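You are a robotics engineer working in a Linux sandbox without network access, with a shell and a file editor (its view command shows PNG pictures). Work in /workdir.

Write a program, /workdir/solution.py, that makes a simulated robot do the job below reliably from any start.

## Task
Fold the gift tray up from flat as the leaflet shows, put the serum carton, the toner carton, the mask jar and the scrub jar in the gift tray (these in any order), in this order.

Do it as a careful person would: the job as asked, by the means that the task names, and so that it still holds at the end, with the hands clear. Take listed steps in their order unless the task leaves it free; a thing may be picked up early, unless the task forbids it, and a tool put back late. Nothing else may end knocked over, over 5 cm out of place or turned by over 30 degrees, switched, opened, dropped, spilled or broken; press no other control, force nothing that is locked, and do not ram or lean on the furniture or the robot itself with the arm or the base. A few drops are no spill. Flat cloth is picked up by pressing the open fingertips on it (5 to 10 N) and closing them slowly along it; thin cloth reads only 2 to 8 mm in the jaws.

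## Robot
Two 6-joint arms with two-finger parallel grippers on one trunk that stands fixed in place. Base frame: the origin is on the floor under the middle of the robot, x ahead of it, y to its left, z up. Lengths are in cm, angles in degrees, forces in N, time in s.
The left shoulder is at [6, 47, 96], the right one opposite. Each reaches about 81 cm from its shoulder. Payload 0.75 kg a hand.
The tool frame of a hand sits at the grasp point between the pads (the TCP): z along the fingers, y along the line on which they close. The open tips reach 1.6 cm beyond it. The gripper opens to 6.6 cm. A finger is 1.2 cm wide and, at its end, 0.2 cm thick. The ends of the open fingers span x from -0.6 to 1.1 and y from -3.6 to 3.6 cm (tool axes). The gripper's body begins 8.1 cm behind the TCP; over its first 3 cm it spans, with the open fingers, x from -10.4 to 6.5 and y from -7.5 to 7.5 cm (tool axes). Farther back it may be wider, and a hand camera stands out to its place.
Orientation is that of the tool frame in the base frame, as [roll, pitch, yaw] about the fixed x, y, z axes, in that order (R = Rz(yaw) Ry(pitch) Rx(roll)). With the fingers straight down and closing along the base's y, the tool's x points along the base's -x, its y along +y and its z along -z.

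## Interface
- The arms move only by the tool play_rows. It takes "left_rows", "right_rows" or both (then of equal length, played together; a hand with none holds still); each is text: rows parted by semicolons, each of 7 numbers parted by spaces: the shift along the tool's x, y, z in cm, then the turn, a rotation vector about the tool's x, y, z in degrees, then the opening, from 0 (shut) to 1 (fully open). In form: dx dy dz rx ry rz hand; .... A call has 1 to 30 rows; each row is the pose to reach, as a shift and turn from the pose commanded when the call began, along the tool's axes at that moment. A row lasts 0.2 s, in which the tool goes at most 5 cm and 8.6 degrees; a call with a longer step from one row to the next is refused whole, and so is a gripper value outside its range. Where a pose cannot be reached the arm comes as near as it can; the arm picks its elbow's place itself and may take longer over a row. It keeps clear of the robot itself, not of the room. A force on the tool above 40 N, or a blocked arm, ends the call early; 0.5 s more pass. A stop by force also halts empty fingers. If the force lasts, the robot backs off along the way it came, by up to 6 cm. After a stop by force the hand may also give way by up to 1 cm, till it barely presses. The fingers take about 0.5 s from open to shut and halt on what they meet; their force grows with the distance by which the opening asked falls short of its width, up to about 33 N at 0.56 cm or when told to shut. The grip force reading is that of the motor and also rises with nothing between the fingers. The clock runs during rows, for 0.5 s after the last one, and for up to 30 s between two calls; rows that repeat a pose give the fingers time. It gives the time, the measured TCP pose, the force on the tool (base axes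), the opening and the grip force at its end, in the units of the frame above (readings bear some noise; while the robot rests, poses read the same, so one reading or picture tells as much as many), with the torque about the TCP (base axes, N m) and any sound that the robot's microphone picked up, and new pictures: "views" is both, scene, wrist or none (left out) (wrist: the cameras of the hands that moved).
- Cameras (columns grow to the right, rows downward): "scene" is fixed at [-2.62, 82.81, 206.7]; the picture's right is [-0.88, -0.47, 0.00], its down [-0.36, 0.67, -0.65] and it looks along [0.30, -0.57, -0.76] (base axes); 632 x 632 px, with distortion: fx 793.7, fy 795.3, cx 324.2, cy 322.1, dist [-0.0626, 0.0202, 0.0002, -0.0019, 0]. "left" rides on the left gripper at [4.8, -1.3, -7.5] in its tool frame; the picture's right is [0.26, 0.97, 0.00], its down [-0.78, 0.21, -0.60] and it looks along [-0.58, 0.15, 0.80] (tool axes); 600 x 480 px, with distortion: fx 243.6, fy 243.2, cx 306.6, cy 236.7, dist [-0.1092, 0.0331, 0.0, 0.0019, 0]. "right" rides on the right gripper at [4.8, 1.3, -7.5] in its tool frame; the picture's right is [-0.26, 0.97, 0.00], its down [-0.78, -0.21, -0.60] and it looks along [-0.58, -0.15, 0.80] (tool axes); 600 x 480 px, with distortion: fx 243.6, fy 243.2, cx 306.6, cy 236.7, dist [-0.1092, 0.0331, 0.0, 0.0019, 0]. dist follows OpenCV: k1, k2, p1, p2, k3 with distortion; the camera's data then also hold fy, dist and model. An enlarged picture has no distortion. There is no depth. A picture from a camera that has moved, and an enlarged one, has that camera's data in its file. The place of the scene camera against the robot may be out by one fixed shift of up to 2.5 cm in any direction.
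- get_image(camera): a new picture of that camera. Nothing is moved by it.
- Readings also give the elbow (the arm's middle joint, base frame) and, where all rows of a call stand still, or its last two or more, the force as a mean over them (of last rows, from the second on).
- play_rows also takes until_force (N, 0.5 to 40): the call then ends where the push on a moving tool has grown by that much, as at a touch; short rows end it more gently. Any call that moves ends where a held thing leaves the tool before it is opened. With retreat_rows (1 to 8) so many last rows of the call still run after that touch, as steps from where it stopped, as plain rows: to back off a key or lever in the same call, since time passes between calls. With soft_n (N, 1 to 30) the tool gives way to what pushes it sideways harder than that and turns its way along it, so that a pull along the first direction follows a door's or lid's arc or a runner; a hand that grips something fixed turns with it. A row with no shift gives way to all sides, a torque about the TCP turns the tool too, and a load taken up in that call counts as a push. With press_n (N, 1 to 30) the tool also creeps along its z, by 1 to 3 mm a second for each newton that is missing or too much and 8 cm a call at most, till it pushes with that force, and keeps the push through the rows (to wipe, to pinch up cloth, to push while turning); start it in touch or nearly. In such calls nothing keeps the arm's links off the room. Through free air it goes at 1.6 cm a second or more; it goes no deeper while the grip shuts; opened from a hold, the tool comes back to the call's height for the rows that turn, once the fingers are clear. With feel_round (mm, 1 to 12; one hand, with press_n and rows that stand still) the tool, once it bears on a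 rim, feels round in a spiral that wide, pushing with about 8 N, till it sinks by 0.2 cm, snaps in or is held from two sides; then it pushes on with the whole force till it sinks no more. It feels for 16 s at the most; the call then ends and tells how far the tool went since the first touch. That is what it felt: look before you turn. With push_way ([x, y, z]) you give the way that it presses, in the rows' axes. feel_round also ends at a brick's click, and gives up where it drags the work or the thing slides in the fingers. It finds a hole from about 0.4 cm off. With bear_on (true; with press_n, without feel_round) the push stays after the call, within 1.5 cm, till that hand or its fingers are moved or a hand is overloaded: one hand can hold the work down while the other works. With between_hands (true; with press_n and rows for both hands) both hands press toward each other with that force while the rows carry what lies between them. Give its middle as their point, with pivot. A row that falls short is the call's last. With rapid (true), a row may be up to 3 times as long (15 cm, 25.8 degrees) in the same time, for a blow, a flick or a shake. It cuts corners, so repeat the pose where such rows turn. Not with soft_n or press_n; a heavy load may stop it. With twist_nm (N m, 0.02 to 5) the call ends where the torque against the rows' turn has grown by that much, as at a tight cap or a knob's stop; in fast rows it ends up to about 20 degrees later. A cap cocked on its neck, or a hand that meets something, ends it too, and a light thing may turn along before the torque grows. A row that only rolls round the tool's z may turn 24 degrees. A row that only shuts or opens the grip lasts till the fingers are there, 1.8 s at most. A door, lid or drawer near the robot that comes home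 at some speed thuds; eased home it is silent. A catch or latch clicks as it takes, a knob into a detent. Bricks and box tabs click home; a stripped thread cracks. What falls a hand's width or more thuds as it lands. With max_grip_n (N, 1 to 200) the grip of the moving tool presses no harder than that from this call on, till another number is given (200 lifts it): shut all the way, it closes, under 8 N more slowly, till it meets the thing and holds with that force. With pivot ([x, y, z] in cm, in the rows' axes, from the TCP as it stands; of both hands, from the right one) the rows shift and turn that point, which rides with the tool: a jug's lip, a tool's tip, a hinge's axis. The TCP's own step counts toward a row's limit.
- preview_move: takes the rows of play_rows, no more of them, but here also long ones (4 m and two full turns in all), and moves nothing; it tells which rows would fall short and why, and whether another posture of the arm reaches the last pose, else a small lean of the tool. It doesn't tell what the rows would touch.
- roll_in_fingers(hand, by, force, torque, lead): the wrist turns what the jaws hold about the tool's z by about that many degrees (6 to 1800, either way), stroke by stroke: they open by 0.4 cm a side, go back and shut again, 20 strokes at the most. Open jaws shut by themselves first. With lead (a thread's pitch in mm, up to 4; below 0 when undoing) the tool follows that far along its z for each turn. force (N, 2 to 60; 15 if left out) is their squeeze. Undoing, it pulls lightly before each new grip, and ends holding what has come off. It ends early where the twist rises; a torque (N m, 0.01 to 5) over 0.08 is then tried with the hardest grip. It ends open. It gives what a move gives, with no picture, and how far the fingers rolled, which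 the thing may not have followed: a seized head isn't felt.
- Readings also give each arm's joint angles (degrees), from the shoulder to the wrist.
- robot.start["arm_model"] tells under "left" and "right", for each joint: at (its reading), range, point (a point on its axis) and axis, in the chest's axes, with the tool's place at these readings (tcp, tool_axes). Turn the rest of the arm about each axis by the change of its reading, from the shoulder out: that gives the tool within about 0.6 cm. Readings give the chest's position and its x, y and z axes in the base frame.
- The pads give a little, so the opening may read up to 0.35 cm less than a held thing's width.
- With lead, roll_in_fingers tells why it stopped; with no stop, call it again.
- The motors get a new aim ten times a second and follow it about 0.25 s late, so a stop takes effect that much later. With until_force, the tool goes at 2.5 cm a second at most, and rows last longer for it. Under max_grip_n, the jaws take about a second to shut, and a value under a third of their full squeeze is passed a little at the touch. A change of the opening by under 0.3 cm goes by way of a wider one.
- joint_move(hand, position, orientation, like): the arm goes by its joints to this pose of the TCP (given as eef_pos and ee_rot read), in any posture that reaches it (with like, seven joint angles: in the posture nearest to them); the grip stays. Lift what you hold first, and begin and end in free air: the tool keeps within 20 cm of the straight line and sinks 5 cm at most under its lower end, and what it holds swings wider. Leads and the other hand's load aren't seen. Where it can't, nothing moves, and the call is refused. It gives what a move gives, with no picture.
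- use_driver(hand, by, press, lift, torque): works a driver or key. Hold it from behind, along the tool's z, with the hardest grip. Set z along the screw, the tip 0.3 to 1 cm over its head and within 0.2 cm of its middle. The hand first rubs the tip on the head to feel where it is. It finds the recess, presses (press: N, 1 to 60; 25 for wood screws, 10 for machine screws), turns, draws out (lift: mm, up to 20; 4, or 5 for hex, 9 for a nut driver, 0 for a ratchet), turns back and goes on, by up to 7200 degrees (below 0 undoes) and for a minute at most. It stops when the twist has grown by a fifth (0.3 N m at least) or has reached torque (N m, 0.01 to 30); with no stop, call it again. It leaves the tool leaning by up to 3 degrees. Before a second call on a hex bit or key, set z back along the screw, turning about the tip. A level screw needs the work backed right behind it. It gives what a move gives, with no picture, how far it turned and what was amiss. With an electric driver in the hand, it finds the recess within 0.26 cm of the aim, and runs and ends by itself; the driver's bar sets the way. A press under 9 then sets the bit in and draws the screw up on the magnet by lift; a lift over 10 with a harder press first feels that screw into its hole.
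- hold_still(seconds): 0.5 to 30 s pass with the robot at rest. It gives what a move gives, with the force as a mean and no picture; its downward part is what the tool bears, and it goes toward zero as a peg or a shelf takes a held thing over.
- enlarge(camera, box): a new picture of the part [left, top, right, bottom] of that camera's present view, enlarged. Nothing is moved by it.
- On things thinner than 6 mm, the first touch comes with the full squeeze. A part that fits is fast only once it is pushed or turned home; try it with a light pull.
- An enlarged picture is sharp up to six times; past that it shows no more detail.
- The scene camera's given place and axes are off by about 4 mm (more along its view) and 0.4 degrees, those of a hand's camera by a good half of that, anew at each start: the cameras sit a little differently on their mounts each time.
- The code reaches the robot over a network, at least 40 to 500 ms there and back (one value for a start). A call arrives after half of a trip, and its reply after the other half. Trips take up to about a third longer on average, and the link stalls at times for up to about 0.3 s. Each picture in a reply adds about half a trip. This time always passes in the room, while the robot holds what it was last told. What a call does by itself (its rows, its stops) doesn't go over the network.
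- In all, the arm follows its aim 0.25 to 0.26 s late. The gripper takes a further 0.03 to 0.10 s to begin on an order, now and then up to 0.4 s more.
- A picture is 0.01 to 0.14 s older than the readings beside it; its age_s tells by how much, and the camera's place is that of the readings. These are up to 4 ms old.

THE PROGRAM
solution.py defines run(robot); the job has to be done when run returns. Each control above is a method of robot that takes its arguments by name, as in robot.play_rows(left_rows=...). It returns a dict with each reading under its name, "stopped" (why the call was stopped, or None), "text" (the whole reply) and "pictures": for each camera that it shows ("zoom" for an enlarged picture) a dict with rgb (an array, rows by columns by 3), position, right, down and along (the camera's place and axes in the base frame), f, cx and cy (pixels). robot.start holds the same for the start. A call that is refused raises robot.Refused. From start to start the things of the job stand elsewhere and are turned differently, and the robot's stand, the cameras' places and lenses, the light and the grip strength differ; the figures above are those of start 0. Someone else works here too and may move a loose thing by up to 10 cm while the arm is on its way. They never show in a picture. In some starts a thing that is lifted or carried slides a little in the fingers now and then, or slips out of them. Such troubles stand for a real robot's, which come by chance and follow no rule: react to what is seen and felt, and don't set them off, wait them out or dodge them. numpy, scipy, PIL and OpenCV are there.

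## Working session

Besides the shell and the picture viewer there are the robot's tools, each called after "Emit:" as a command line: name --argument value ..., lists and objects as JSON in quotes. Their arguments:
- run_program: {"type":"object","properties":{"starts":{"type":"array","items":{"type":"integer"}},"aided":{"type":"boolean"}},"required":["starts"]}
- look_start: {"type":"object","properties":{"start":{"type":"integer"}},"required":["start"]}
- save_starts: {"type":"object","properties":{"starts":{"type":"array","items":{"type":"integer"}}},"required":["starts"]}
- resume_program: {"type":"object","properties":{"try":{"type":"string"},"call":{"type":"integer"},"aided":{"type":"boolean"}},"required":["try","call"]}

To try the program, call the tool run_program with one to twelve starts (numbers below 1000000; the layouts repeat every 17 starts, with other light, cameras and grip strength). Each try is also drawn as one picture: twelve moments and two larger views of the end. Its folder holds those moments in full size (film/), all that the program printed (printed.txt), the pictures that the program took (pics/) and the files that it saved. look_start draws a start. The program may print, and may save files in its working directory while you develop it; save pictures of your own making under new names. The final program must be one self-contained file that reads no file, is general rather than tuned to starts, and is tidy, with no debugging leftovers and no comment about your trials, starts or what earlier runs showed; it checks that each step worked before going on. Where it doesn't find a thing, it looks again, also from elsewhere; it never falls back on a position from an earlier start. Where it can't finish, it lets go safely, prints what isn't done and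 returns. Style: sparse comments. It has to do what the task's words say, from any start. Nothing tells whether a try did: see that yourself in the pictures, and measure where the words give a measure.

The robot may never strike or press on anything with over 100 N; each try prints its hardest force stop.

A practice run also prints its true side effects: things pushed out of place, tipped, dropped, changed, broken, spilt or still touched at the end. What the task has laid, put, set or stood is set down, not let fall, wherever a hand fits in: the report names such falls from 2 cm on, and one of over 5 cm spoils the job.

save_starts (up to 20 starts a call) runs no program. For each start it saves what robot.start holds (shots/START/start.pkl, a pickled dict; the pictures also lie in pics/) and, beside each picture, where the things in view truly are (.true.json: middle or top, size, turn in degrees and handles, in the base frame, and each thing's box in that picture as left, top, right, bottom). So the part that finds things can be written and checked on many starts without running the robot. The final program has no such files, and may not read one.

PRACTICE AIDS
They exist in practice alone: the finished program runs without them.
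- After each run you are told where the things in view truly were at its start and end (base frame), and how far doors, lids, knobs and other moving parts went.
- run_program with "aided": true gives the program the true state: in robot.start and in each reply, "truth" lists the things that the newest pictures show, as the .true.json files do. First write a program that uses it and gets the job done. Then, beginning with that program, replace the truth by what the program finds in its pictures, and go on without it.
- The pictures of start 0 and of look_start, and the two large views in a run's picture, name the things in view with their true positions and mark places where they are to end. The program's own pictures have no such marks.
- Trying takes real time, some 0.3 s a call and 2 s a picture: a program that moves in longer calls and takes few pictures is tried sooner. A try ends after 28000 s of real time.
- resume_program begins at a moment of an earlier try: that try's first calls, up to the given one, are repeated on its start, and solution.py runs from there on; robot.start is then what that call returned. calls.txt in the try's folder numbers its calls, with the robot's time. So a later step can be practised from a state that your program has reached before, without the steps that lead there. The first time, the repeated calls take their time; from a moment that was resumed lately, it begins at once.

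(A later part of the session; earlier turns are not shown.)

Emit:
run_program --starts '[1007,159,160,161,162,163,164,165]' --aided true

```text
start 1007: the program ran to its end; ended at 672 s after 359 calls; force stops 0; side effects: none; picture: runs/095_start1007/film.png
truly, at the start (base frame, cm): gift tray middle [39.2, 6.1, 74.9], turned -88.0 degrees; serum carton middle [29.0, 41.6, 76.5], turned 84.0 degrees; gift tray inside top [39.6, 6.1, 75.1], turned -88.0 degrees; toner carton middle [32.0, -27.8, 76.5], turned -112.0 degrees; mask jar middle [55.9, 26.7, 76.8], turned 121.0 degrees; scrub jar middle [57.7, -3.8, 76.8], turned -161.0 degrees; gift tray left inner wall middle [38.7, 27.0, 74.9], turned to 0.0 degrees (shut 90.0, open 0.0); gift tray left wall top middle [38.8, 24.2, 74.9], turned to 0.0 degrees (shut 90.0, open 0.0); gift tray left outer wall middle [38.8, 21.3, 74.9], turned to 0.0 degrees (shut 90.0, open 0.0); gift tray left back ear middle [48.4, 21.8, 74.9], turned to 0.0 degrees (shut 90.0, open 0.0); gift tray right outer wall middle [39.6, -9.0, 74.9], turned to 0.0 degrees (shut 90.0, open 0.0); gift tray right front ear middle [30.1, -9.5, 74.9], turned to 0.0 degrees (shut 90.0, open 0.0); gift tray right wall top middle [39.7, -11.9, 74.9], turned to 0.0 degrees (shut 90.0, open 0.0); gift tray right inner wall middle [39.8, -14.7, 74.9], turned to 0.0 degrees (shut 90.0, open 0.0); gift tray left front ear middle [29.2, 21.3, 74.9], turned to 0.0 degrees (shut 90.0, open 0.0); gift tray front wall middle [29.5, 5.9, 74.9], turned to 0.0 degrees (shut 90.0, open 0.0)
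truly, at the end (base frame, cm): gift tray middle [36.9, 5.6, 74.9], turned -93.0 degrees; serum carton middle [37.5, 12.3, 76.8], turned -2.0 degrees; gift tray inside top [37.3, 5.5, 75.1], turned -93.0 degrees; toner carton middle [36.5, -1.4, 76.8], turned 176.0 degrees; mask jar middle [39.9, 4.6, 77.1], turned 119.0 degrees; scrub jar middle [33.6, 6.3, 77.1], turned -141.0 degrees; gift tray right wall top middle [36.2, -6.7, 80.0], turned to 93.9 degrees (shut 90.0, open 0.0); gift tray left wall top middle [37.5, 17.8, 80.0], turned to 91.8 degrees (shut 90.0, open 0.0); gift tray right outer wall middle [36.2, -7.0, 77.5], turned to 89.5 degrees (shut 90.0, open 0.0); gift tray left outer wall middle [37.6, 18.2, 77.5], turned to 89.4 degrees (shut 90.0, open 0.0); gift tray right inner wall middle [36.3, -6.3, 77.5], turned to 85.3 degrees (shut 90.0, open 0.0); gift tray left inner wall middle [37.5, 17.4, 77.5], turned to 87.4 degrees (shut 90.0, open 0.0); gift tray right front ear middle [32.2, -6.5, 77.5], turned to 89.6 degrees (shut 90.0, open 0.0); gift tray left front ear middle [33.5, 18.0, 77.5], turned to 89.6 degrees (shut 90.0, open 0.0); gift tray right back ear middle [40.2, -6.9, 77.4], turned to 89.6 degrees (shut 90.0, open 0.0); gift tray left back ear middle [41.5, 17.6, 77.4], turned to 89.6 degrees (shut 90.0, open 0.0)
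truly, parts that move: gift tray left inner wall turns from 90 (shut) to 0 (open) degrees: 0 at the start, 0 to 108.7 on the way, 87.4 at the end; gift tray left wall top turns from 90 (shut) to 0 (open) degrees: 0 at the start, 0 to 99.4 on the way, 91.8 at the end; gift tray left outer wall turns from 90 (shut) to 0 (open) degrees: 0 at the start, 0 to 90.5 on the way, 89.4 at the end; gift tray left back ear turns from 90 (shut) to 0 (open) degrees: 0 at the start, -78.8 to 162.9 on the way, 89.6 at the end; gift tray right outer wall turns from 90 (shut) to 0 (open) degrees: 0 at the start, 0 to 90.5 on the way, 89.5 at the end; gift tray right front ear turns from 90 (shut) to 0 (open) degrees: 0 at the start, -38 to 168.4 on the way, 89.6 at the end; gift tray right wall top turns from 90 (shut) to 0 (open) degrees: 0 at the start, 0 to 99.8 on the way, 93.9 at the end; gift tray right inner wall turns from 90 (shut) to 0 (open) degrees: 0 at the start, 0 to 104 on the way, 85.3 at the end
retried: {}
The tray is folded and packed.

start 159: the program ran to its end; ended at 784 s after 431 calls; force stops 1, the hardest at 43 N; side effects: gift mask on the floor; picture: runs/095_start159/film.png
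truly, at the start (base frame, cm): gift tray middle [46.1, -2.9, 74.9], turned -88.0 degrees; serum carton middle [55.9, 25.2, 76.5], turned -95.0 degrees; gift tray inside top [46.5, -2.9, 75.1], turned -88.0 degrees; toner carton middle [63.0, -16.7, 76.5], turned -97.0 degrees; mask jar middle [43.8, 24.1, 76.8], turned -99.0 degrees; scrub jar middle [50.7, -37.8, 76.8], turned 113.0 degrees; gift tray right front ear middle [37.0, -18.6, 74.9], turned to 0.0 degrees (shut 90.0, open 0.0); gift tray right wall top middle [46.7, -20.9, 74.9], turned to 0.0 degrees (shut 90.0, open 0.0); gift tray right outer wall middle [46.6, -18.0, 74.9], turned to 0.0 degrees (shut 90.0, open 0.0); gift tray right inner wall middle [46.8, -23.7, 74.9], turned to 0.0 degrees (shut 90.0, open 0.0); gift tray left front ear middle [36.0, 12.2, 74.9], turned to 0.0 degrees (shut 90.0, open 0.0); gift tray front wall middle [36.4, -3.2, 74.9], turned to 0.0 degrees (shut 90.0, open 0.0); gift tray right back ear middle [56.2, -18.0, 74.9], turned to 0.0 degrees (shut 90.0, open 0.0); gift tray left outer wall middle [45.6, 12.3, 74.9], turned to 0.0 degrees (shut 90.0, open 0.0); blue work board middle [48.1, -2.8, 74.4], turned -88.0 degrees; gift tray left wall top middle [45.5, 15.1, 74.9], turned to 0.0 degrees (shut 90.0, open 0.0)
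truly, at the end (base frame, cm): gift tray middle [39.0, -1.9, 74.9], turned -89.0 degrees; serum carton middle [39.4, 5.5, 76.8], turned 2.0 degrees; gift tray inside top [39.4, -1.9, 75.1], turned -89.0 degrees; toner carton middle [39.1, -7.9, 76.8], turned -176.0 degrees; scrub jar middle [36.0, -1.0, 77.1], turned 113.0 degrees; gift tray left wall top middle [38.9, 10.4, 80.0], turned to 93.5 degrees (shut 90.0, open 0.0); gift tray right wall top middle [39.2, -14.2, 80.0], turned to 94.2 degrees (shut 90.0, open 0.0); gift tray left outer wall middle [38.9, 10.7, 77.5], turned to 89.5 degrees (shut 90.0, open 0.0); gift tray left inner wall middle [38.9, 10.0, 77.5], turned to 85.6 degrees (shut 90.0, open 0.0); gift tray right outer wall middle [39.2, -14.5, 77.5], turned to 89.5 degrees (shut 90.0, open 0.0); gift tray right inner wall middle [39.2, -13.8, 77.5], turned to 85.0 degrees (shut 90.0, open 0.0); gift tray left back ear middle [42.8, 10.4, 77.4], turned to 89.6 degrees (shut 90.0, open 0.0); gift tray front wall middle [31.9, -2.0, 77.5], turned to 91.3 degrees (shut 90.0, open 0.0); gift tray back wall middle [46.2, -1.8, 77.5], turned to 89.9 degrees (shut 90.0, open 0.0); blue work board middle [48.2, -2.8, 74.4], turned -88.0 degrees; pink face cloth middle [38.7, -54.6, 76.0]
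truly, parts that move: gift tray right front ear turns from 90 (shut) to 0 (open) degrees: 0 at the start, -75.9 to 171.1 on the way, 89.6 at the end; gift tray right wall top turns from 90 (shut) to 0 (open) degrees: 0 at the start, 0 to 99.5 on the way, 94.2 at the end; gift tray right outer wall turns from 90 (shut) to 0 (open) degrees: 0 at the start, 0 to 90.9 on the way, 89.5 at the end; gift tray right inner wall turns from 90 (shut) to 0 (open) degrees: 0 at the start, 0 to 105.9 on the way, 85 at the end; gift tray left front ear turns from 90 (shut) to 0 (open) degrees: 0 at the start, -75.9 to 172 on the way, 89.6 at the end; gift tray front wall turns from 90 (shut) to 0 (open) degrees: 0 at the start, -3.7 to 160 on the way, 91.3 at the end; gift tray right back ear turns from 90 (shut) to 0 (open) degrees: 0 at the start, -78.9 to 162.8 on the way, 89.6 at the end; gift tray left outer wall turns from 90 (shut) to 0 (open) degrees: 0 at the start, 0 to 90.5 on the way, 89.5 at the end
stopped in row 6 (left hand): the force on the tool passed its limit at 43 N (the readings are from after the 
the mask jar is not in the jaws
there is no way to move the mask jar
there is no way to move the mask jar
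there is no way to move the mask jar
there is no way to move the mask jar
there is no way to move the mask jar
retried: {'put the mask jar in the tray': 6}
Not done: put the mask jar in the tray

start 160: the program ran to its end; ended at 579 s after 311 calls; force stops 0; side effects: none; picture: runs/095_start160/film.png
truly, at the start (base frame, cm): gift tray middle [38.6, -2.1, 74.9], turned -90.0 degrees; serum carton middle [33.0, 35.6, 76.3], turned 27.0 degrees; gift tray inside top [39.0, -2.1, 75.1], turned -90.0 degrees; toner carton middle [47.7, -38.5, 76.5], turned -43.0 degrees; mask jar middle [48.2, 32.8, 76.8], turned -82.0 degrees; scrub jar middle [52.5, -24.9, 76.8], turned -165.0 degrees; gift tray right front ear middle [29.1, -17.6, 74.9], turned to 0.0 degrees (shut 90.0, open 0.0); gift tray right outer wall middle [38.7, -17.2, 74.9], turned to 0.0 degrees (shut 90.0, open 0.0); gift tray right wall top middle [38.7, -20.1, 74.9], turned to -0.0 degrees (shut 90.0, open 0.0); gift tray right inner wall middle [38.8, -22.9, 74.9], turned to 0.0 degrees (shut 90.0, open 0.0); gift tray front wall middle [28.9, -2.2, 74.9], turned to 0.0 degrees (shut 90.0, open 0.0); blue work board middle [40.6, -2.1, 74.4], turned -90.0 degrees; gift tray right back ear middle [48.3, -17.4, 74.9], turned to 0.0 degrees (shut 90.0, open 0.0); gift tray left front ear middle [28.9, 13.3, 74.9], turned to 0.0 degrees (shut 90.0, open 0.0); gift tray back wall middle [48.3, -2.0, 74.9], turned to -0.0 degrees (shut 90.0, open 0.0); gift tray left outer wall middle [38.5, 13.1, 74.9], turned to 0.0 degrees (shut 90.0, open 0.0)
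truly, at the end (base frame, cm): gift tray middle [38.5, -4.1, 74.9], turned -89.0 degrees; serum carton middle [38.3, 3.2, 76.8], turned 1.0 degrees; gift tray inside top [38.9, -4.1, 75.1], turned -89.0 degrees; toner carton middle [39.4, -12.0, 76.8], turned -1.0 degrees; mask jar middle [35.5, -4.1, 77.1], turned -81.0 degrees; scrub jar middle [42.6, -4.5, 77.1], turned -164.0 degrees; gift tray left wall top middle [38.2, 8.2, 80.0], turned to 94.0 degrees (shut 90.0, open 0.0); gift tray right wall top middle [38.7, -16.4, 80.1], turned to 85.1 degrees (shut 90.0, open 0.0); gift tray left outer wall middle [38.2, 8.5, 77.5], turned to 89.5 degrees (shut 90.0, open 0.0); gift tray right outer wall middle [38.7, -16.7, 77.5], turned to 89.5 degrees (shut 90.0, open 0.0); gift tray right inner wall middle [38.7, -16.0, 77.6], turned to 94.0 degrees (shut 90.0, open 0.0); gift tray left inner wall middle [38.3, 7.8, 77.5], turned to 85.2 degrees (shut 90.0, open 0.0); gift tray left back ear middle [42.2, 8.2, 77.4], turned to 89.6 degrees (shut 90.0, open 0.0); gift tray back wall middle [45.6, -4.0, 77.5], turned to 90.5 degrees (shut 90.0, open 0.0); gift tray front wall middle [31.4, -4.2, 77.5], turned to 91.4 degrees (shut 90.0, open 0.0); blue work board middle [40.7, -2.1, 74.4], turned -90.0 degrees
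truly, parts that move: gift tray right front ear turns from 90 (shut) to 0 (open) degrees: 0 at the start, -70.4 to 161.7 on the way, 89.6 at the end; gift tray right outer wall turns from 90 (shut) to 0 (open) degrees: 0 at the start, 0 to 90.5 on the way, 89.5 at the end; gift tray right wall top turns from 90 (shut) to 0 (open) degrees: -0 at the start, -0 to 98.8 on the way, 85.1 at the end; gift tray right inner wall turns from 90 (shut) to 0 (open) degrees: 0 at the start, 0 to 107.3 on the way, 94 at the end; gift tray front wall turns from 90 (shut) to 0 (open) degrees: 0 at the start, 0 to 158.3 on the way, 91.4 at the end; gift tray right back ear turns from 90 (shut) to 0 (open) degrees: 0 at the start, -77.3 to 164.6 on the way, 89.6 at the end; gift tray left front ear turns from 90 (shut) to 0 (open) degrees: 0 at the start, -70.4 to 163.9 on the way, 89.6 at the end; gift tray back wall turns from 90 (shut) to 0 (open) degrees: -0 at the start, -0.1 to 160.5 on the way, 90.5 at the end
retried: {}
The tray is folded and packed.

start 161: the program ran to its end; ended at 637 s after 352 calls; force stops 0; side effects: none; picture: runs/095_start161/film.png
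truly, at the start (base frame, cm): gift tray middle [39.5, 7.0, 74.9], turned -90.0 degrees; serum carton middle [54.2, 44.6, 76.2], turned 179.0 degrees; gift tray inside top [39.9, 7.0, 75.1], turned -90.0 degrees; toner carton middle [57.5, -18.8, 76.5], turned -120.0 degrees; mask jar middle [41.7, 36.9, 76.8], turned 107.0 degrees; scrub jar middle [57.3, -3.8, 76.8], turned 95.0 degrees; pink face cloth middle [33.7, -44.6, 76.0]; gift tray left inner wall middle [39.5, 27.9, 74.9], turned to -0.0 degrees (shut 90.0, open 0.0); gift tray left wall top middle [39.5, 25.0, 74.9], turned to -0.0 degrees (shut 90.0, open 0.0); gift tray left outer wall middle [39.5, 22.1, 74.9], turned to 0.0 degrees (shut 90.0, open 0.0); gift tray left front ear middle [29.9, 22.4, 74.9], turned to 0.0 degrees (shut 90.0, open 0.0); teal face cloth middle [53.7, -44.5, 75.8]; gift tray left back ear middle [49.1, 22.4, 74.9], turned to 0.0 degrees (shut 90.0, open 0.0); blue work board middle [41.5, 7.0, 74.4], turned -90.0 degrees; leaflet middle [73.9, 31.0, 87.3], turned -90.0 degrees; gift tray front wall middle [29.8, 7.0, 74.9], turned to 0.0 degrees (shut 90.0, open 0.0)
truly, at the end (base frame, cm): gift tray middle [39.9, 7.8, 74.9], turned -90.0 degrees; serum carton middle [40.2, 15.7, 76.8], turned -178.0 degrees; gift tray inside top [40.3, 7.8, 75.1], turned -90.0 degrees; toner carton middle [40.4, -0.1, 76.8], turned -179.0 degrees; mask jar middle [43.2, 8.2, 77.1], turned 105.0 degrees; scrub jar middle [37.5, 7.3, 77.1], turned 75.0 degrees; gift tray left wall top middle [39.8, 20.1, 80.0], turned to 93.4 degrees (shut 90.0, open 0.0); gift tray right wall top middle [40.0, -4.4, 80.0], turned to 92.9 degrees (shut 90.0, open 0.0); gift tray left outer wall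 middle [39.8, 20.4, 77.5], turned to 89.5 degrees (shut 90.0, open 0.0); gift tray left inner wall middle [39.8, 19.7, 77.5], turned to 85.8 degrees (shut 90.0, open 0.0); gift tray right outer wall middle [40.0, -4.8, 77.5], turned to 89.5 degrees (shut 90.0, open 0.0); gift tray right inner wall middle [40.0, -4.1, 77.5], turned to 86.3 degrees (shut 90.0, open 0.0); gift tray back wall middle [47.1, 7.9, 77.5], turned to 90.0 degrees (shut 90.0, open 0.0); gift tray front wall middle [32.8, 7.8, 77.5], turned to 91.4 degrees (shut 90.0, open 0.0); blue work board middle [41.5, 7.0, 74.4], turned -90.0 degrees; leaflet middle [73.9, 31.0, 87.3], turned -90.0 degrees
truly, parts that move: gift tray left inner wall turns from 90 (shut) to 0 (open) degrees: -0 at the start, -0 to 110.2 on the way, 85.8 at the end; gift tray left wall top turns from 90 (shut) to 0 (open) degrees: -0 at the start, -0 to 98.5 on the way, 93.4 at the end; gift tray left outer wall turns from 90 (shut) to 0 (open) degrees: 0 at the start, 0 to 90.5 on the way, 89.5 at the end; gift tray left front ear turns from 90 (shut) to 0 (open) degrees: 0 at the start, -72 to 163.3 on the way, 89.6 at the end; gift tray left back ear turns from 90 (shut) to 0 (open) degrees: 0 at the start, -77.3 to 166.5 on the way, 89.6 at the end; gift tray front wall turns from 90 (shut) to 0 (open) degrees: 0 at the start, 0 to 158.8 on the way, 91.4 at the end; gift tray right inner wall turns from 90 (shut) to 0 (open) degrees: -0 at the start, -0 to 109.6 on the way, 86.3 at the end; gift tray right wall top turns from 90 (shut) to 0 (open) degrees: -0 at the start, -0 to 99.2 on the way, 92.9 at the end
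retried: {}
The tray is folded and packed.

start 162: the program ran to its end; ended at 693 s after 359 calls; force stops 0; side effects: none; picture: runs/095_start162/film.png
truly, at the start (base frame, cm): gift tray middle [40.9, -10.8, 74.9], turned -88.0 degrees; serum carton middle [49.5, 23.8, 76.5], turned 82.0 degrees; gift tray inside top [41.3, -10.8, 75.1], turned -88.0 degrees; toner carton middle [57.3, -13.1, 76.5], turned 77.0 degrees; mask jar middle [27.7, 11.8, 76.8], turned 101.0 degrees; scrub jar middle [27.9, -43.3, 76.8], turned -46.0 degrees; gift tray left wall top middle [40.3, 7.2, 74.9], turned to 0.0 degrees (shut 90.0, open 0.0); gift tray left front ear middle [30.8, 4.3, 74.9], turned to 0.0 degrees (shut 90.0, open 0.0); gift tray left inner wall middle [40.2, 10.1, 74.9], turned to 0.0 degrees (shut 90.0, open 0.0); gift tray left outer wall middle [40.4, 4.3, 74.9], turned to 0.0 degrees (shut 90.0, open 0.0); gift tray right outer wall middle [41.5, -25.9, 74.9], turned to 0.0 degrees (shut 90.0, open 0.0); gift tray right front ear middle [31.9, -26.6, 74.9], turned to 0.0 degrees (shut 90.0, open 0.0); gift tray right wall top middle [41.6, -28.8, 74.9], turned to 0.0 degrees (shut 90.0, open 0.0); gift tray front wall middle [31.2, -11.2, 74.9], turned to 0.0 degrees (shut 90.0, open 0.0); gift tray left back ear middle [49.9, 5.0, 74.9], turned to 0.0 degrees (shut 90.0, open 0.0); blue work board middle [42.9, -10.7, 74.4], turned -88.0 degrees
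truly, at the end (base frame, cm): gift tray middle [39.4, -11.1, 74.9], turned -96.0 degrees; serum carton middle [41.9, -3.8, 76.8], turned -6.0 degrees; gift tray inside top [39.8, -11.2, 75.1], turned -96.0 degrees; toner carton middle [39.0, -18.4, 76.8], turned 173.0 degrees; mask jar middle [36.6, -10.2, 77.1], turned 157.0 degrees; scrub jar middle [43.1, -11.4, 77.1], turned -52.0 degrees; gift tray right wall top middle [38.3, -23.3, 80.0], turned to 92.7 degrees (shut 90.0, open 0.0); gift tray left wall top middle [40.6, 1.1, 80.0], turned to 94.1 degrees (shut 90.0, open 0.0); gift tray right outer wall middle [38.2, -23.7, 77.5], turned to 89.5 degrees (shut 90.0, open 0.0); gift tray right inner wall middle [38.3, -23.0, 77.5], turned to 86.5 degrees (shut 90.0, open 0.0); gift tray left outer wall middle [40.7, 1.4, 77.5], turned to 89.5 degrees (shut 90.0, open 0.0); gift tray left inner wall middle [40.6, 0.7, 77.5], turned to 85.1 degrees (shut 90.0, open 0.0); gift tray front wall middle [32.4, -10.4, 77.5], turned to 91.4 degrees (shut 90.0, open 0.0); gift tray back wall middle [46.5, -11.8, 77.5], turned to 91.1 degrees (shut 90.0, open 0.0); blue work board middle [43.0, -10.7, 74.4], turned -88.0 degrees; leaflet middle [73.9, 16.0, 87.3], turned -90.0 degrees
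truly, parts that move: gift tray left wall top turns from 90 (shut) to 0 (open) degrees: 0 at the start, 0 to 99.5 on the way, 94.1 at the end; gift tray left front ear turns from 90 (shut) to 0 (open) degrees: 0 at the start, -67.5 to 171.9 on the way, 89.6 at the end; gift tray left inner wall turns from 90 (shut) to 0 (open) degrees: 0 at the start, 0 to 109.3 on the way, 85.1 at the end; gift tray left outer wall turns from 90 (shut) to 0 (open) degrees: 0 at the start, 0 to 90.5 on the way, 89.5 at the end; gift tray right outer wall turns from 90 (shut) to 0 (open) degrees: 0 at the start, 0 to 90.5 on the way, 89.5 at the end; gift tray right front ear turns from 90 (shut) to 0 (open) degrees: 0 at the start, -70.9 to 167.7 on the way, 89.6 at the end; gift tray right wall top turns from 90 (shut) to 0 (open) degrees: 0 at the start, 0 to 99.4 on the way, 92.7 at the end; gift tray front wall turns from 90 (shut) to 0 (open) degrees: 0 at the start, -0.1 to 158.5 on the way, 91.4 at the end
retried: {}
The tray is folded and packed.

start 163: the program ran to its end; ended at 647 s after 364 calls; force stops 0; side effects: none; picture: runs/095_start163/film.png
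truly, at the start (base frame, cm): gift tray middle [39.9, 2.4, 74.9], turned -91.0 degrees; serum carton middle [32.2, 40.6, 76.3], turned -22.0 degrees; gift tray inside top [40.3, 2.4, 75.1], turned -91.0 degrees; toner carton middle [57.2, -19.3, 76.5], turned 108.0 degrees; mask jar middle [49.6, 43.4, 76.0], turned 176.0 degrees; scrub jar middle [57.8, -2.9, 76.8], turned -123.0 degrees; gift tray right outer wall middle [39.6, -12.8, 74.9], turned to 0.0 degrees (shut 90.0, open 0.0); gift tray front wall middle [30.2, 2.6, 74.9], turned to -0.0 degrees (shut 90.0, open 0.0); gift tray right front ear middle [30.0, -12.8, 74.9], turned to 0.0 degrees (shut 90.0, open 0.0); blue work board middle [41.9, 2.3, 74.4], turned -91.0 degrees; gift tray right wall top middle [39.6, -15.7, 74.9], turned to -0.0 degrees (shut 90.0, open 0.0); gift tray left inner wall middle [40.4, 23.2, 74.9], turned to -0.0 degrees (shut 90.0, open 0.0); gift tray right inner wall middle [39.5, -18.5, 74.9], turned to -0.0 degrees (shut 90.0, open 0.0); gift tray left wall top middle [40.3, 20.4, 74.9], turned to -0.0 degrees (shut 90.0, open 0.0); gift tray back wall middle [49.7, 2.2, 74.9], turned to -0.0 degrees (shut 90.0, open 0.0); gift tray right back ear middle [49.2, -13.2, 74.9], turned to 0.0 degrees (shut 90.0, open 0.0)
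truly, at the end (base frame, cm): gift tray middle [37.6, 2.3, 74.9], turned -86.0 degrees; serum carton middle [37.2, 9.9, 76.8], turned 5.0 degrees; gift tray inside top [38.0, 2.3, 75.1], turned -86.0 degrees; toner carton middle [38.5, -5.5, 76.8], turned 1.0 degrees; mask jar middle [40.9, 2.7, 77.1], turned 180.0 degrees; scrub jar middle [35.2, 1.4, 77.1], turned -135.0 degrees; gift tray left wall top middle [36.7, 14.5, 80.0], turned to 92.4 degrees (shut 90.0, open 0.0); gift tray right wall top middle [38.5, -10.0, 80.0], turned to 92.1 degrees (shut 90.0, open 0.0); gift tray left outer wall middle [36.7, 14.9, 77.5], turned to 89.5 degrees (shut 90.0, open 0.0); gift tray right outer wall middle [38.5, -10.3, 77.5], turned to 89.5 degrees (shut 90.0, open 0.0); gift tray left inner wall middle [36.7, 14.1, 77.5], turned to 86.8 degrees (shut 90.0, open 0.0); gift tray right inner wall middle [38.5, -9.6, 77.5], turned to 87.1 degrees (shut 90.0, open 0.0); gift tray left back ear middle [40.7, 14.8, 77.4], turned to 89.6 degrees (shut 90.0, open 0.0); gift tray right back ear middle [42.5, -9.7, 77.4], turned to 89.6 degrees (shut 90.0, open 0.0); gift tray front wall middle [30.6, 1.8, 77.5], turned to 91.4 degrees (shut 90.0, open 0.0); gift tray back wall middle [44.8, 2.8, 77.5], turned to 89.9 degrees (shut 90.0, open 0.0)
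truly, parts that move: gift tray right outer wall turns from 90 (shut) to 0 (open) degrees: 0 at the start, 0 to 90.5 on the way, 89.5 at the end; gift tray front wall turns from 90 (shut) to 0 (open) degrees: -0 at the start, -0 to 158.5 on the way, 91.4 at the end; gift tray right front ear turns from 90 (shut) to 0 (open) degrees: 0 at the start, -70.8 to 164.5 on the way, 89.6 at the end; gift tray right wall top turns from 90 (shut) to 0 (open) degrees: -0 at the start, -0 to 99.4 on the way, 92.1 at the end; gift tray left inner wall turns from 90 (shut) to 0 (open) degrees: -0 at the start, -0 to 111.3 on the way, 86.8 at the end; gift tray right inner wall turns from 90 (shut) to 0 (open) degrees: -0 at the start, -0 to 110.7 on the way, 87.1 at the end; gift tray left wall top turns from 90 (shut) to 0 (open) degrees: -0 at the start, -0 to 99.6 on the way, 92.4 at the end; gift tray back wall turns from 90 (shut) to 0 (open) degrees: -0 at the start, -0.1 to 160.6 on the way, 89.9 at the end
retried: {}
The tray is folded and packed.

start 164: the program ran to its end; ended at 703 s after 366 calls; force stops 0; side effects: none; picture: runs/095_start164/film.png
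truly, at the start (base frame, cm): gift tray middle [40.8, -5.7, 74.9], turned -88.0 degrees; serum carton middle [58.0, 13.9, 76.5], turned 62.0 degrees; gift tray inside top [41.2, -5.7, 75.1], turned -88.0 degrees; toner carton middle [55.6, -31.4, 76.5], turned 173.0 degrees; mask jar middle [30.9, 31.0, 76.5], turned 8.0 degrees; scrub jar middle [44.8, -34.0, 76.8], turned -128.0 degrees; gift tray right front ear middle [31.8, -21.5, 74.9], turned to 0.0 degrees (shut 90.0, open 0.0); gift tray right outer wall middle [41.4, -20.9, 74.9], turned to 0.0 degrees (shut 90.0, open 0.0); gift tray right wall top middle [41.5, -23.8, 74.9], turned to -0.0 degrees (shut 90.0, open 0.0); gift tray right inner wall middle [41.6, -26.6, 74.9], turned to -0.0 degrees (shut 90.0, open 0.0); gift tray left front ear middle [30.6, 9.3, 74.9], turned to 0.0 degrees (shut 90.0, open 0.0); gift tray left outer wall middle [40.2, 9.4, 74.9], turned to 0.0 degrees (shut 90.0, open 0.0); gift tray right back ear middle [51.0, -20.8, 74.9], turned to 0.0 degrees (shut 90.0, open 0.0); gift tray left wall top middle [40.1, 12.3, 74.9], turned to -0.0 degrees (shut 90.0, open 0.0); gift tray front wall middle [31.1, -6.1, 74.9], turned to -0.0 degrees (shut 90.0, open 0.0); gift tray left inner wall middle [40.0, 15.1, 74.9], turned to -0.0 degrees (shut 90.0, open 0.0)
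truly, at the end (base frame, cm): gift tray middle [41.6, -6.9, 74.9], turned -93.0 degrees; serum carton middle [42.4, 0.5, 76.8], turned 178.0 degrees; gift tray inside top [42.0, -7.0, 75.1], turned -93.0 degrees; toner carton middle [41.3, -14.4, 76.8], turned 178.0 degrees; mask jar middle [44.8, -6.9, 77.1], turned 7.0 degrees; scrub jar middle [38.8, -7.1, 77.1], turned -128.0 degrees; gift tray right wall top middle [41.0, -19.2, 80.0], turned to 92.6 degrees (shut 90.0, open 0.0); gift tray left wall top middle [42.2, 5.3, 80.0], turned to 92.3 degrees (shut 90.0, open 0.0); gift tray right outer wall middle [41.0, -19.5, 77.5], turned to 89.5 degrees (shut 90.0, open 0.0); gift tray left outer wall middle [42.2, 5.7, 77.5], turned to 89.5 degrees (shut 90.0, open 0.0); gift tray right inner wall middle [41.0, -18.8, 77.5], turned to 86.6 degrees (shut 90.0, open 0.0); gift tray left inner wall middle [42.1, 4.9, 77.5], turned to 86.9 degrees (shut 90.0, open 0.0); gift tray front wall middle [34.5, -6.6, 77.5], turned to 91.4 degrees (shut 90.0, open 0.0); gift tray back wall middle [48.7, -7.3, 77.5], turned to 91.0 degrees (shut 90.0, open 0.0); blue work board middle [42.9, -5.7, 74.4], turned -88.0 degrees; leaflet middle [73.8, -22.8, 87.3], turned -89.0 degrees
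truly, parts that move: gift tray right front ear turns from 90 (shut) to 0 (open) degrees: 0 at the start, -77.5 to 163.3 on the way, 89.6 at the end; gift tray right outer wall turns from 90 (shut) to 0 (open) degrees: 0 at the start, 0 to 90.5 on the way, 89.5 at the end; gift tray right wall top turns from 90 (shut) to 0 (open) degrees: -0 at the start, -0 to 99.7 on the way, 92.6 at the end; gift tray right inner wall turns from 90 (shut) to 0 (open) degrees: -0 at the start, -0 to 109.8 on the way, 86.6 at the end; gift tray left front ear turns from 90 (shut) to 0 (open) degrees: 0 at the start, -77.5 to 164.1 on the way, 89.6 at the end; gift tray left outer wall turns from 90 (shut) to 0 (open) degrees: 0 at the start, 0 to 90.5 on the way, 89.5 at the end; gift tray right back ear turns from 90 (shut) to 0 (open) degrees: 0 at the start, -78.9 to 164 on the way, 89.6 at the end; gift tray left wall top turns from 90 (shut) to 0 (open) degrees: -0 at the start, -0 to 99.9 on the way, 92.3 at the end
retried: {}
The tray is folded and packed.

start 165: the program ran to its end; ended at 624 s after 324 calls; force stops 0; side effects: none; picture: runs/095_start165/film.png
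truly, at the start (base frame, cm): gift tray middle [39.4, 7.7, 74.9], turned -89.0 degrees; serum carton middle [57.1, 38.0, 76.5], turned -114.0 degrees; gift tray inside top [39.8, 7.7, 75.1], turned -89.0 degrees; toner carton middle [53.9, -24.4, 76.5], turned -171.0 degrees; mask jar middle [54.9, 24.8, 76.8], turned -25.0 degrees; scrub jar middle [31.9, -29.2, 76.6], turned 155.0 degrees; gift tray right inner wall middle [39.8, -13.1, 74.9], turned to -0.0 degrees (shut 90.0, open 0.0); gift tray right wall top middle [39.8, -10.3, 74.9], turned to -0.0 degrees (shut 90.0, open 0.0); gift tray right outer wall middle [39.7, -7.4, 74.9], turned to 0.0 degrees (shut 90.0, open 0.0); gift tray right front ear middle [30.1, -7.9, 74.9], turned to 0.0 degrees (shut 90.0, open 0.0); gift tray right back ear middle [49.3, -7.5, 74.9], turned to 0.0 degrees (shut 90.0, open 0.0); blue work board middle [41.4, 7.8, 74.4], turned -89.0 degrees; gift tray left outer wall middle [39.0, 22.9, 74.9], turned to 0.0 degrees (shut 90.0, open 0.0); gift tray front wall middle [29.7, 7.5, 74.9], turned to -0.0 degrees (shut 90.0, open 0.0); gift tray left wall top middle [39.0, 25.8, 74.9], turned to -0.0 degrees (shut 90.0, open 0.0); gift tray left front ear middle [29.5, 23.0, 74.9], turned to 0.0 degrees (shut 90.0, open 0.0)
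truly, at the end (base frame, cm): gift tray middle [41.7, 8.7, 74.9], turned -80.0 degrees; serum carton middle [41.1, 15.8, 76.8], turned -170.0 degrees; gift tray inside top [42.1, 8.7, 75.1], turned -80.0 degrees; toner carton middle [44.5, 1.7, 76.8], turned -174.0 degrees; mask jar middle [44.8, 8.8, 77.1], turned -15.0 degrees; scrub jar middle [40.3, 8.8, 77.1], turned 165.0 degrees; gift tray left wall top middle [39.6, 20.8, 80.0], turned to 93.1 degrees (shut 90.0, open 0.0); gift tray right wall top middle [43.7, -3.4, 80.0], turned to 92.3 degrees (shut 90.0, open 0.0); gift tray left outer wall middle [39.5, 21.1, 77.5], turned to 89.5 degrees (shut 90.0, open 0.0); gift tray left inner wall middle [39.7, 20.4, 77.5], turned to 86.1 degrees (shut 90.0, open 0.0); gift tray right outer wall middle [43.8, -3.7, 77.5], turned to 89.5 degrees (shut 90.0, open 0.0); gift tray right inner wall middle [43.7, -3.0, 77.5], turned to 86.9 degrees (shut 90.0, open 0.0); gift tray back wall middle [48.7, 9.9, 77.5], turned to 90.6 degrees (shut 90.0, open 0.0); gift tray front wall middle [34.7, 7.5, 77.5], turned to 91.4 degrees (shut 90.0, open 0.0); blue work board middle [41.5, 7.8, 74.4], turned -89.0 degrees; leaflet middle [74.7, -15.0, 87.3], turned -90.0 degrees
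truly, parts that move: gift tray right inner wall turns from 90 (shut) to 0 (open) degrees: -0 at the start, -0 to 109.6 on the way, 86.9 at the end; gift tray right wall top turns from 90 (shut) to 0 (open) degrees: -0 at the start, -0 to 100.2 on the way, 92.3 at the end; gift tray right outer wall turns from 90 (shut) to 0 (open) degrees: 0 at the start, 0 to 90.5 on the way, 89.5 at the end; gift tray right front ear turns from 90 (shut) to 0 (open) degrees: 0 at the start, -75.7 to 167.3 on the way, 89.6 at the end; gift tray right back ear turns from 90 (shut) to 0 (open) degrees: 0 at the start, -78.8 to 165.5 on the way, 89.6 at the end; gift tray left outer wall turns from 90 (shut) to 0 (open) degrees: 0 at the start, 0 to 90.5 on the way, 89.5 at the end; gift tray front wall turns from 90 (shut) to 0 (open) degrees: -0 at the start, -0 to 160 on the way, 91.4 at the end; gift tray left wall top turns from 90 (shut) to 0 (open) degrees: -0 at the start, -0 to 99.2 on the way, 93.1 at the end
retried: {}
The tray is folded and packed.
```

```bash
cd /workdir; cp dev/sol_093.py solution.py; grep -n -E "^(STEP|SPOT|!!)" runs/095_start159/log.txt | cut -c1-200; grep -n -A28 "STEP put the mask jar in the tray 1" runs/095_start159/log.txt | cut -c1-170
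```

```text
4:SPOT v2 board n=7 [48.  -2.3 74.2] 3 s=0.46 
5:SPOT v serum carton n=7 [55.9 25.2 76.4] 83 s=0.74 ([55.9, 25.2, 76.5], -95.0)
6:SPOT v toner carton n=7 [ 62.7 -16.6  76.4] 82 s=0.85 ([63.0, -16.7, 76.5], -97.0)
7:SPOT v mask jar n=7 [43.7 24.2 76.6] 0 s=0.96 ([43.8, 24.1, 76.8], -99.0)
8:SPOT v scrub jar n=7 [ 51.1 -37.3  76.3] 0 s=1.00 ([50.7, -37.8, 76.8], 113.0)
9:STEP clear the serum carton away 1
12:SPOT v3 serum carton n=1 [55.5 24.5 76.4] 84 s=0.64 ([55.9, 25.2, 76.5], -95.0)
21:SPOT v5 serum carton n=3 [53.1 30.2 76.3] 92 s=0.44 ([53.2, 30.6, 76.5], -86.0)
22:STEP clear the mask jar away 1
25:SPOT v6 mask jar n=1 [43.7 23.9 76.6] 0 s=0.97 ([43.8, 24.1, 76.8], -99.0)
38:!! stopped in row 6 (left hand): the force on the tool passed its limit at 43 N (the readings are from after the stop); the commanded pose is now the measured one
42:SPOT v8 mask jar n=3 [43.6 22.7 76.6] 0 s=0.27 ([47.9, 32.4, 77.0], -56.0)
43:SPOT v mask jar n=7 [47.9 32.6 76.4] 0 s=0.83 ([47.9, 32.4, 77.0], -56.0)
44:STEP draw the blank near 1
55:STEP raise the front wall 1
76:STEP raise the front wall 2
85:STEP raise the back wall 1
98:STEP slide the tray to its place for the front ears 1
102:STEP fold in the right front ear 1
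114:STEP fold in the left front ear 1
126:STEP fold in the right back ear 1
138:STEP fold in the left back ear 1
150:STEP close the right end 1
172:STEP close the right end 2
208:STEP seat the right tabs 1
213:STEP close the left end 1
221:STEP close the left end 2
257:STEP seat the left tabs 1
262:STEP put the mask jar in the tray 1
265:SPOT v27 mask jar n=1 [48.  32.8 76.3] 0 s=0.75 ([48.0, 32.4, 77.0], -56.0)
269:!! the mask jar is not in the jaws
274:SPOT v29 mask jar n=3 [43.7 35.2 76.1] 0 s=0.11 ([21.6, 77.5, 2.2], -35.0)
275:SPOT v mask jar n=7 [71.2 -4.  75.8] 0 s=0.62 ([21.6, 77.5, 2.2], -35.0)
276:SPOT v mask jar n=11 [71.2 -4.  75.8] 0 s=0.62 ([21.6, 77.5, 2.2], -35.0)
277:SPOT v mask jar n=15 [71.3 -4.1 75.8] 0 s=0.63 ([21.6, 77.5, 2.2], -35.0)
278:STEP slide the tray to its place for the ends 1
282:STEP put the mask jar in the tray 2
283:!! there is no way to move the mask jar
287:SPOT v mask jar n=3 [71.3 -4.1 75.8] 0 s=0.57 ([21.6, 77.5, 2.2], -35.0)
288:STEP put the mask jar in the tray 3
289:!! there is no way to move the mask jar
293:SPOT v mask jar n=3 [71.4 -4.3 75.8] 0 s=0.58 ([21.6, 77.5, 2.2], -35.0)
294:STEP put the mask jar in the tray 4
295:!! there is no way to move the mask jar
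299:SPOT v mask jar n=3 [71.3 -4.1 75.8] 0 s=0.58 ([21.6, 77.5, 2.2], -35.0)
300:STEP put the mask jar in the tray 5
301:!! there is no way to move the mask jar
305:SPOT v mask jar n=3 [71.2 -4.1 75.8] 0 s=0.58 ([21.6, 77.5, 2.2], -35.0)
306:STEP put the mask jar in the tray 6
307:!! there is no way to move the mask jar
311:SPOT v mask jar n=3 [71.4 -4.2 75.8] 0 s=0.59 ([21.6, 77.5, 2.2], -35.0)
312:STEP put the scrub jar in the tray 1
315:SPOT v36 scrub jar n=1 [ 50.8 -38.2  76.2] 0 s=1.00 ([50.8, -37.9, 76.8], 113.0)
324:SPOT v scrub jar n=3 [36.  -1.3 76.9] 0 s=0.94 ([36.0, -1.0, 77.1], 113.0)
325:STEP put the serum carton in the tray 1
328:SPOT v38 serum carton n=1 [53.6 30.6 76.2] 92 s=0.78 ([53.4, 30.6, 76.5], -86.0)
337:SPOT v serum carton n=3 [39.2  5.  76.7] 2 s=0.70 ([39.4, 5.5, 76.8], 2.0)
338:STEP put the toner carton in the tray 1
341:SPOT v40 toner carton n=1 [ 63.3 -17.5  76.4] 83 s=0.85 ([63.1, -16.7, 76.5], -97.0)
350:SPOT v toner carton n=3 [39.1 -8.1 76.7] 7 s=0.82 ([39.1, -7.9, 76.8], -176.0)
351:!! Not done: put the mask jar in the tray
262:STEP put the mask jar in the tray 1
263-[322] approach l [ 4.5 31.9  9.3][ 3.9 38.5  9.3] w6.60 e[ 0.  -0.1 -0.2] o0.2 F[ 6. -2. -2.] q5=46 bw=90 fw=91 lbe=90 lfe=90 liw=86 low=90 lwt=94 rbe=90 rfe=90 riw=8
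264-[323] approach l [ 4.4 32.   5.1][ 3.8 38.6  5.1] w6.60 e[-0.  0.  0.] o0.2 F[ 1. -1.  2.] q5=39 bw=90 fw=91 lbe=90 lfe=90 liw=86 low=90 lwt=94 rbe=90 rfe=90 riw=85 r
265-SPOT v27 mask jar n=1 [48.  32.8 76.3] 0 s=0.75 ([48.0, 32.4, 77.0], -56.0)
266-[325] transfer l [ 4.8 32.2  0.5][ 4.1 38.8  0.5] w6.60 e[ 0.   0.  -0.1] o0.2 F[ 0. -0.  2.] q5=32 bw=90 fw=91 lbe=90 lfe=90 liw=86 low=90 lwt=94 rbe=90 rfe=90 riw=8
267-[326] transfer l [ 4.7 32.9  0.4][ 4.2 38.3  0.4] w5.35 e[ 0.   0.1 -0.1] o0.2 F[-0. -1.  4.] q5=32 bw=90 fw=91 lbe=90 lfe=90 liw=86 low=90 lwt=94 rbe=90 rfe=90 riw=8
268-[327] transfer l [ 4.7 32.4  0.4][ 4.1 39.   0.5] w6.60 e[ 0.   0.2 -0.1] o0.2 F[-0.  0.  0.] q5=32 bw=90 fw=91 lbe=90 lfe=90 liw=86 low=90 lwt=94 rbe=90 rfe=90 riw=8
269-!! the mask jar is not in the jaws
270-[328] back_off r [  0.9 -38.2  20.4][ -4.2 -34.   20.4] w6.60 e[-0.2  0.2 -0. ] o0.2 F[2. 2. 0.] q5=74 bw=90 fw=91 lbe=90 lfe=90 liw=86 low=90 lwt=94 rbe=90 rfe=90 ri
271-[329] back_off l [ 4.7 32.3 11.3][ 4.1 38.9 11.3] w6.60 e[ 0.   0.1 -0. ] o0.2 F[ 0. -1. -3.] q5=49 bw=90 fw=91 lbe=90 lfe=90 liw=86 low=90 lwt=94 rbe=90 rfe=90 riw=8
272-   >> heard: thud
273-LOOK v28 t=599 [40.6 -2.1 74.6 -5.3] w=0.013 fw=94 bw=91 rfe=90 rbe=86 lfe=90 lbe=86 row=89 rwt=88 riw=92 low=92 lwt=88 liw=92 | bw=90 fw=91 lbe=90 lfe=90 liw=86 low=
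274-SPOT v29 mask jar n=3 [43.7 35.2 76.1] 0 s=0.11 ([21.6, 77.5, 2.2], -35.0)
275-SPOT v mask jar n=7 [71.2 -4.  75.8] 0 s=0.62 ([21.6, 77.5, 2.2], -35.0)
276-SPOT v mask jar n=11 [71.2 -4.  75.8] 0 s=0.62 ([21.6, 77.5, 2.2], -35.0)
277-SPOT v mask jar n=15 [71.3 -4.1 75.8] 0 s=0.63 ([21.6, 77.5, 2.2], -35.0)
278-STEP slide the tray to its place for the ends 1
279-[350] drag r [-5.5 -0.1  9. ][-9.5 -0.1  9. ] w4.00 e[-0.4 -0.1  0. ] o0.2 F[-4. -7.  1.] q5=59 bw=90 fw=91 lbe=90 lfe=90 liw=86 low=90 lwt=94 rbe=90 rfe=90 riw=85 ro
280-[352] drag r [-6.8 -0.9  8.7][-9.7 -1.2  8.7] w2.92 e[-0.1 -0.1 -0.3] o0.2 F[ 0. -1. -4.] q5=58 bw=90 fw=91 lbe=90 lfe=90 liw=86 low=90 lwt=94 rbe=90 rfe=90 riw=85 ro
281-LOOK v30 t=632 [38.9 -2.1 74.6  1. ] w=0.013 fw=94 bw=91 rfe=90 rbe=87 lfe=89 lbe=85 row=89 rwt=88 riw=92 low=91 lwt=88 liw=92 | bw=90 fw=91 lbe=90 lfe=90 liw=86 low=
282-STEP put the mask jar in the tray 2
283-!! there is no way to move the mask jar
284-[357] back_off r [  3.2 -17.5  20.6][ -3.4 -17.4  20.6] w6.61 e[-0.4 -0.3  0.6] o0.2 F[ 4.  3. -1.] q5=72 bw=90 fw=91 lbe=90 lfe=90 liw=86 low=90 lwt=94 rbe=90 rfe=90
285-[358] back_off l [-2.3 16.5 19.9][ 4.3 16.4 19.9] w6.60 e[ 0.2 -0.4 -0.1] o0.2 F[-3.  2. -0.] q5=70 bw=90 fw=91 lbe=90 lfe=90 liw=86 low=90 lwt=94 rbe=90 rfe=90 riw=8
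286-LOOK v31 t=646 [39.  -2.1 74.6  1. ] w=0.013 fw=94 bw=92 rfe=90 rbe=87 lfe=88 lbe=86 row=89 rwt=88 riw=92 low=90 lwt=88 liw=92 | bw=90 fw=91 lbe=90 lfe=90 liw=86 low=
287-SPOT v mask jar n=3 [71.3 -4.1 75.8] 0 s=0.57 ([21.6, 77.5, 2.2], -35.0)
288-STEP put the mask jar in the tray 3
289-!! there is no way to move the mask jar
290-[363] back_off r [  2.9 -17.2  20.6][ -3.7 -17.1  20.6] w6.61 e[-0.3 -0.2  0.6] o0.2 F[2. 2. 1.] q5=72 bw=90 fw=91 lbe=90 lfe=90 liw=86 low=90 lwt=94 rbe=90 rfe=90 ri
```

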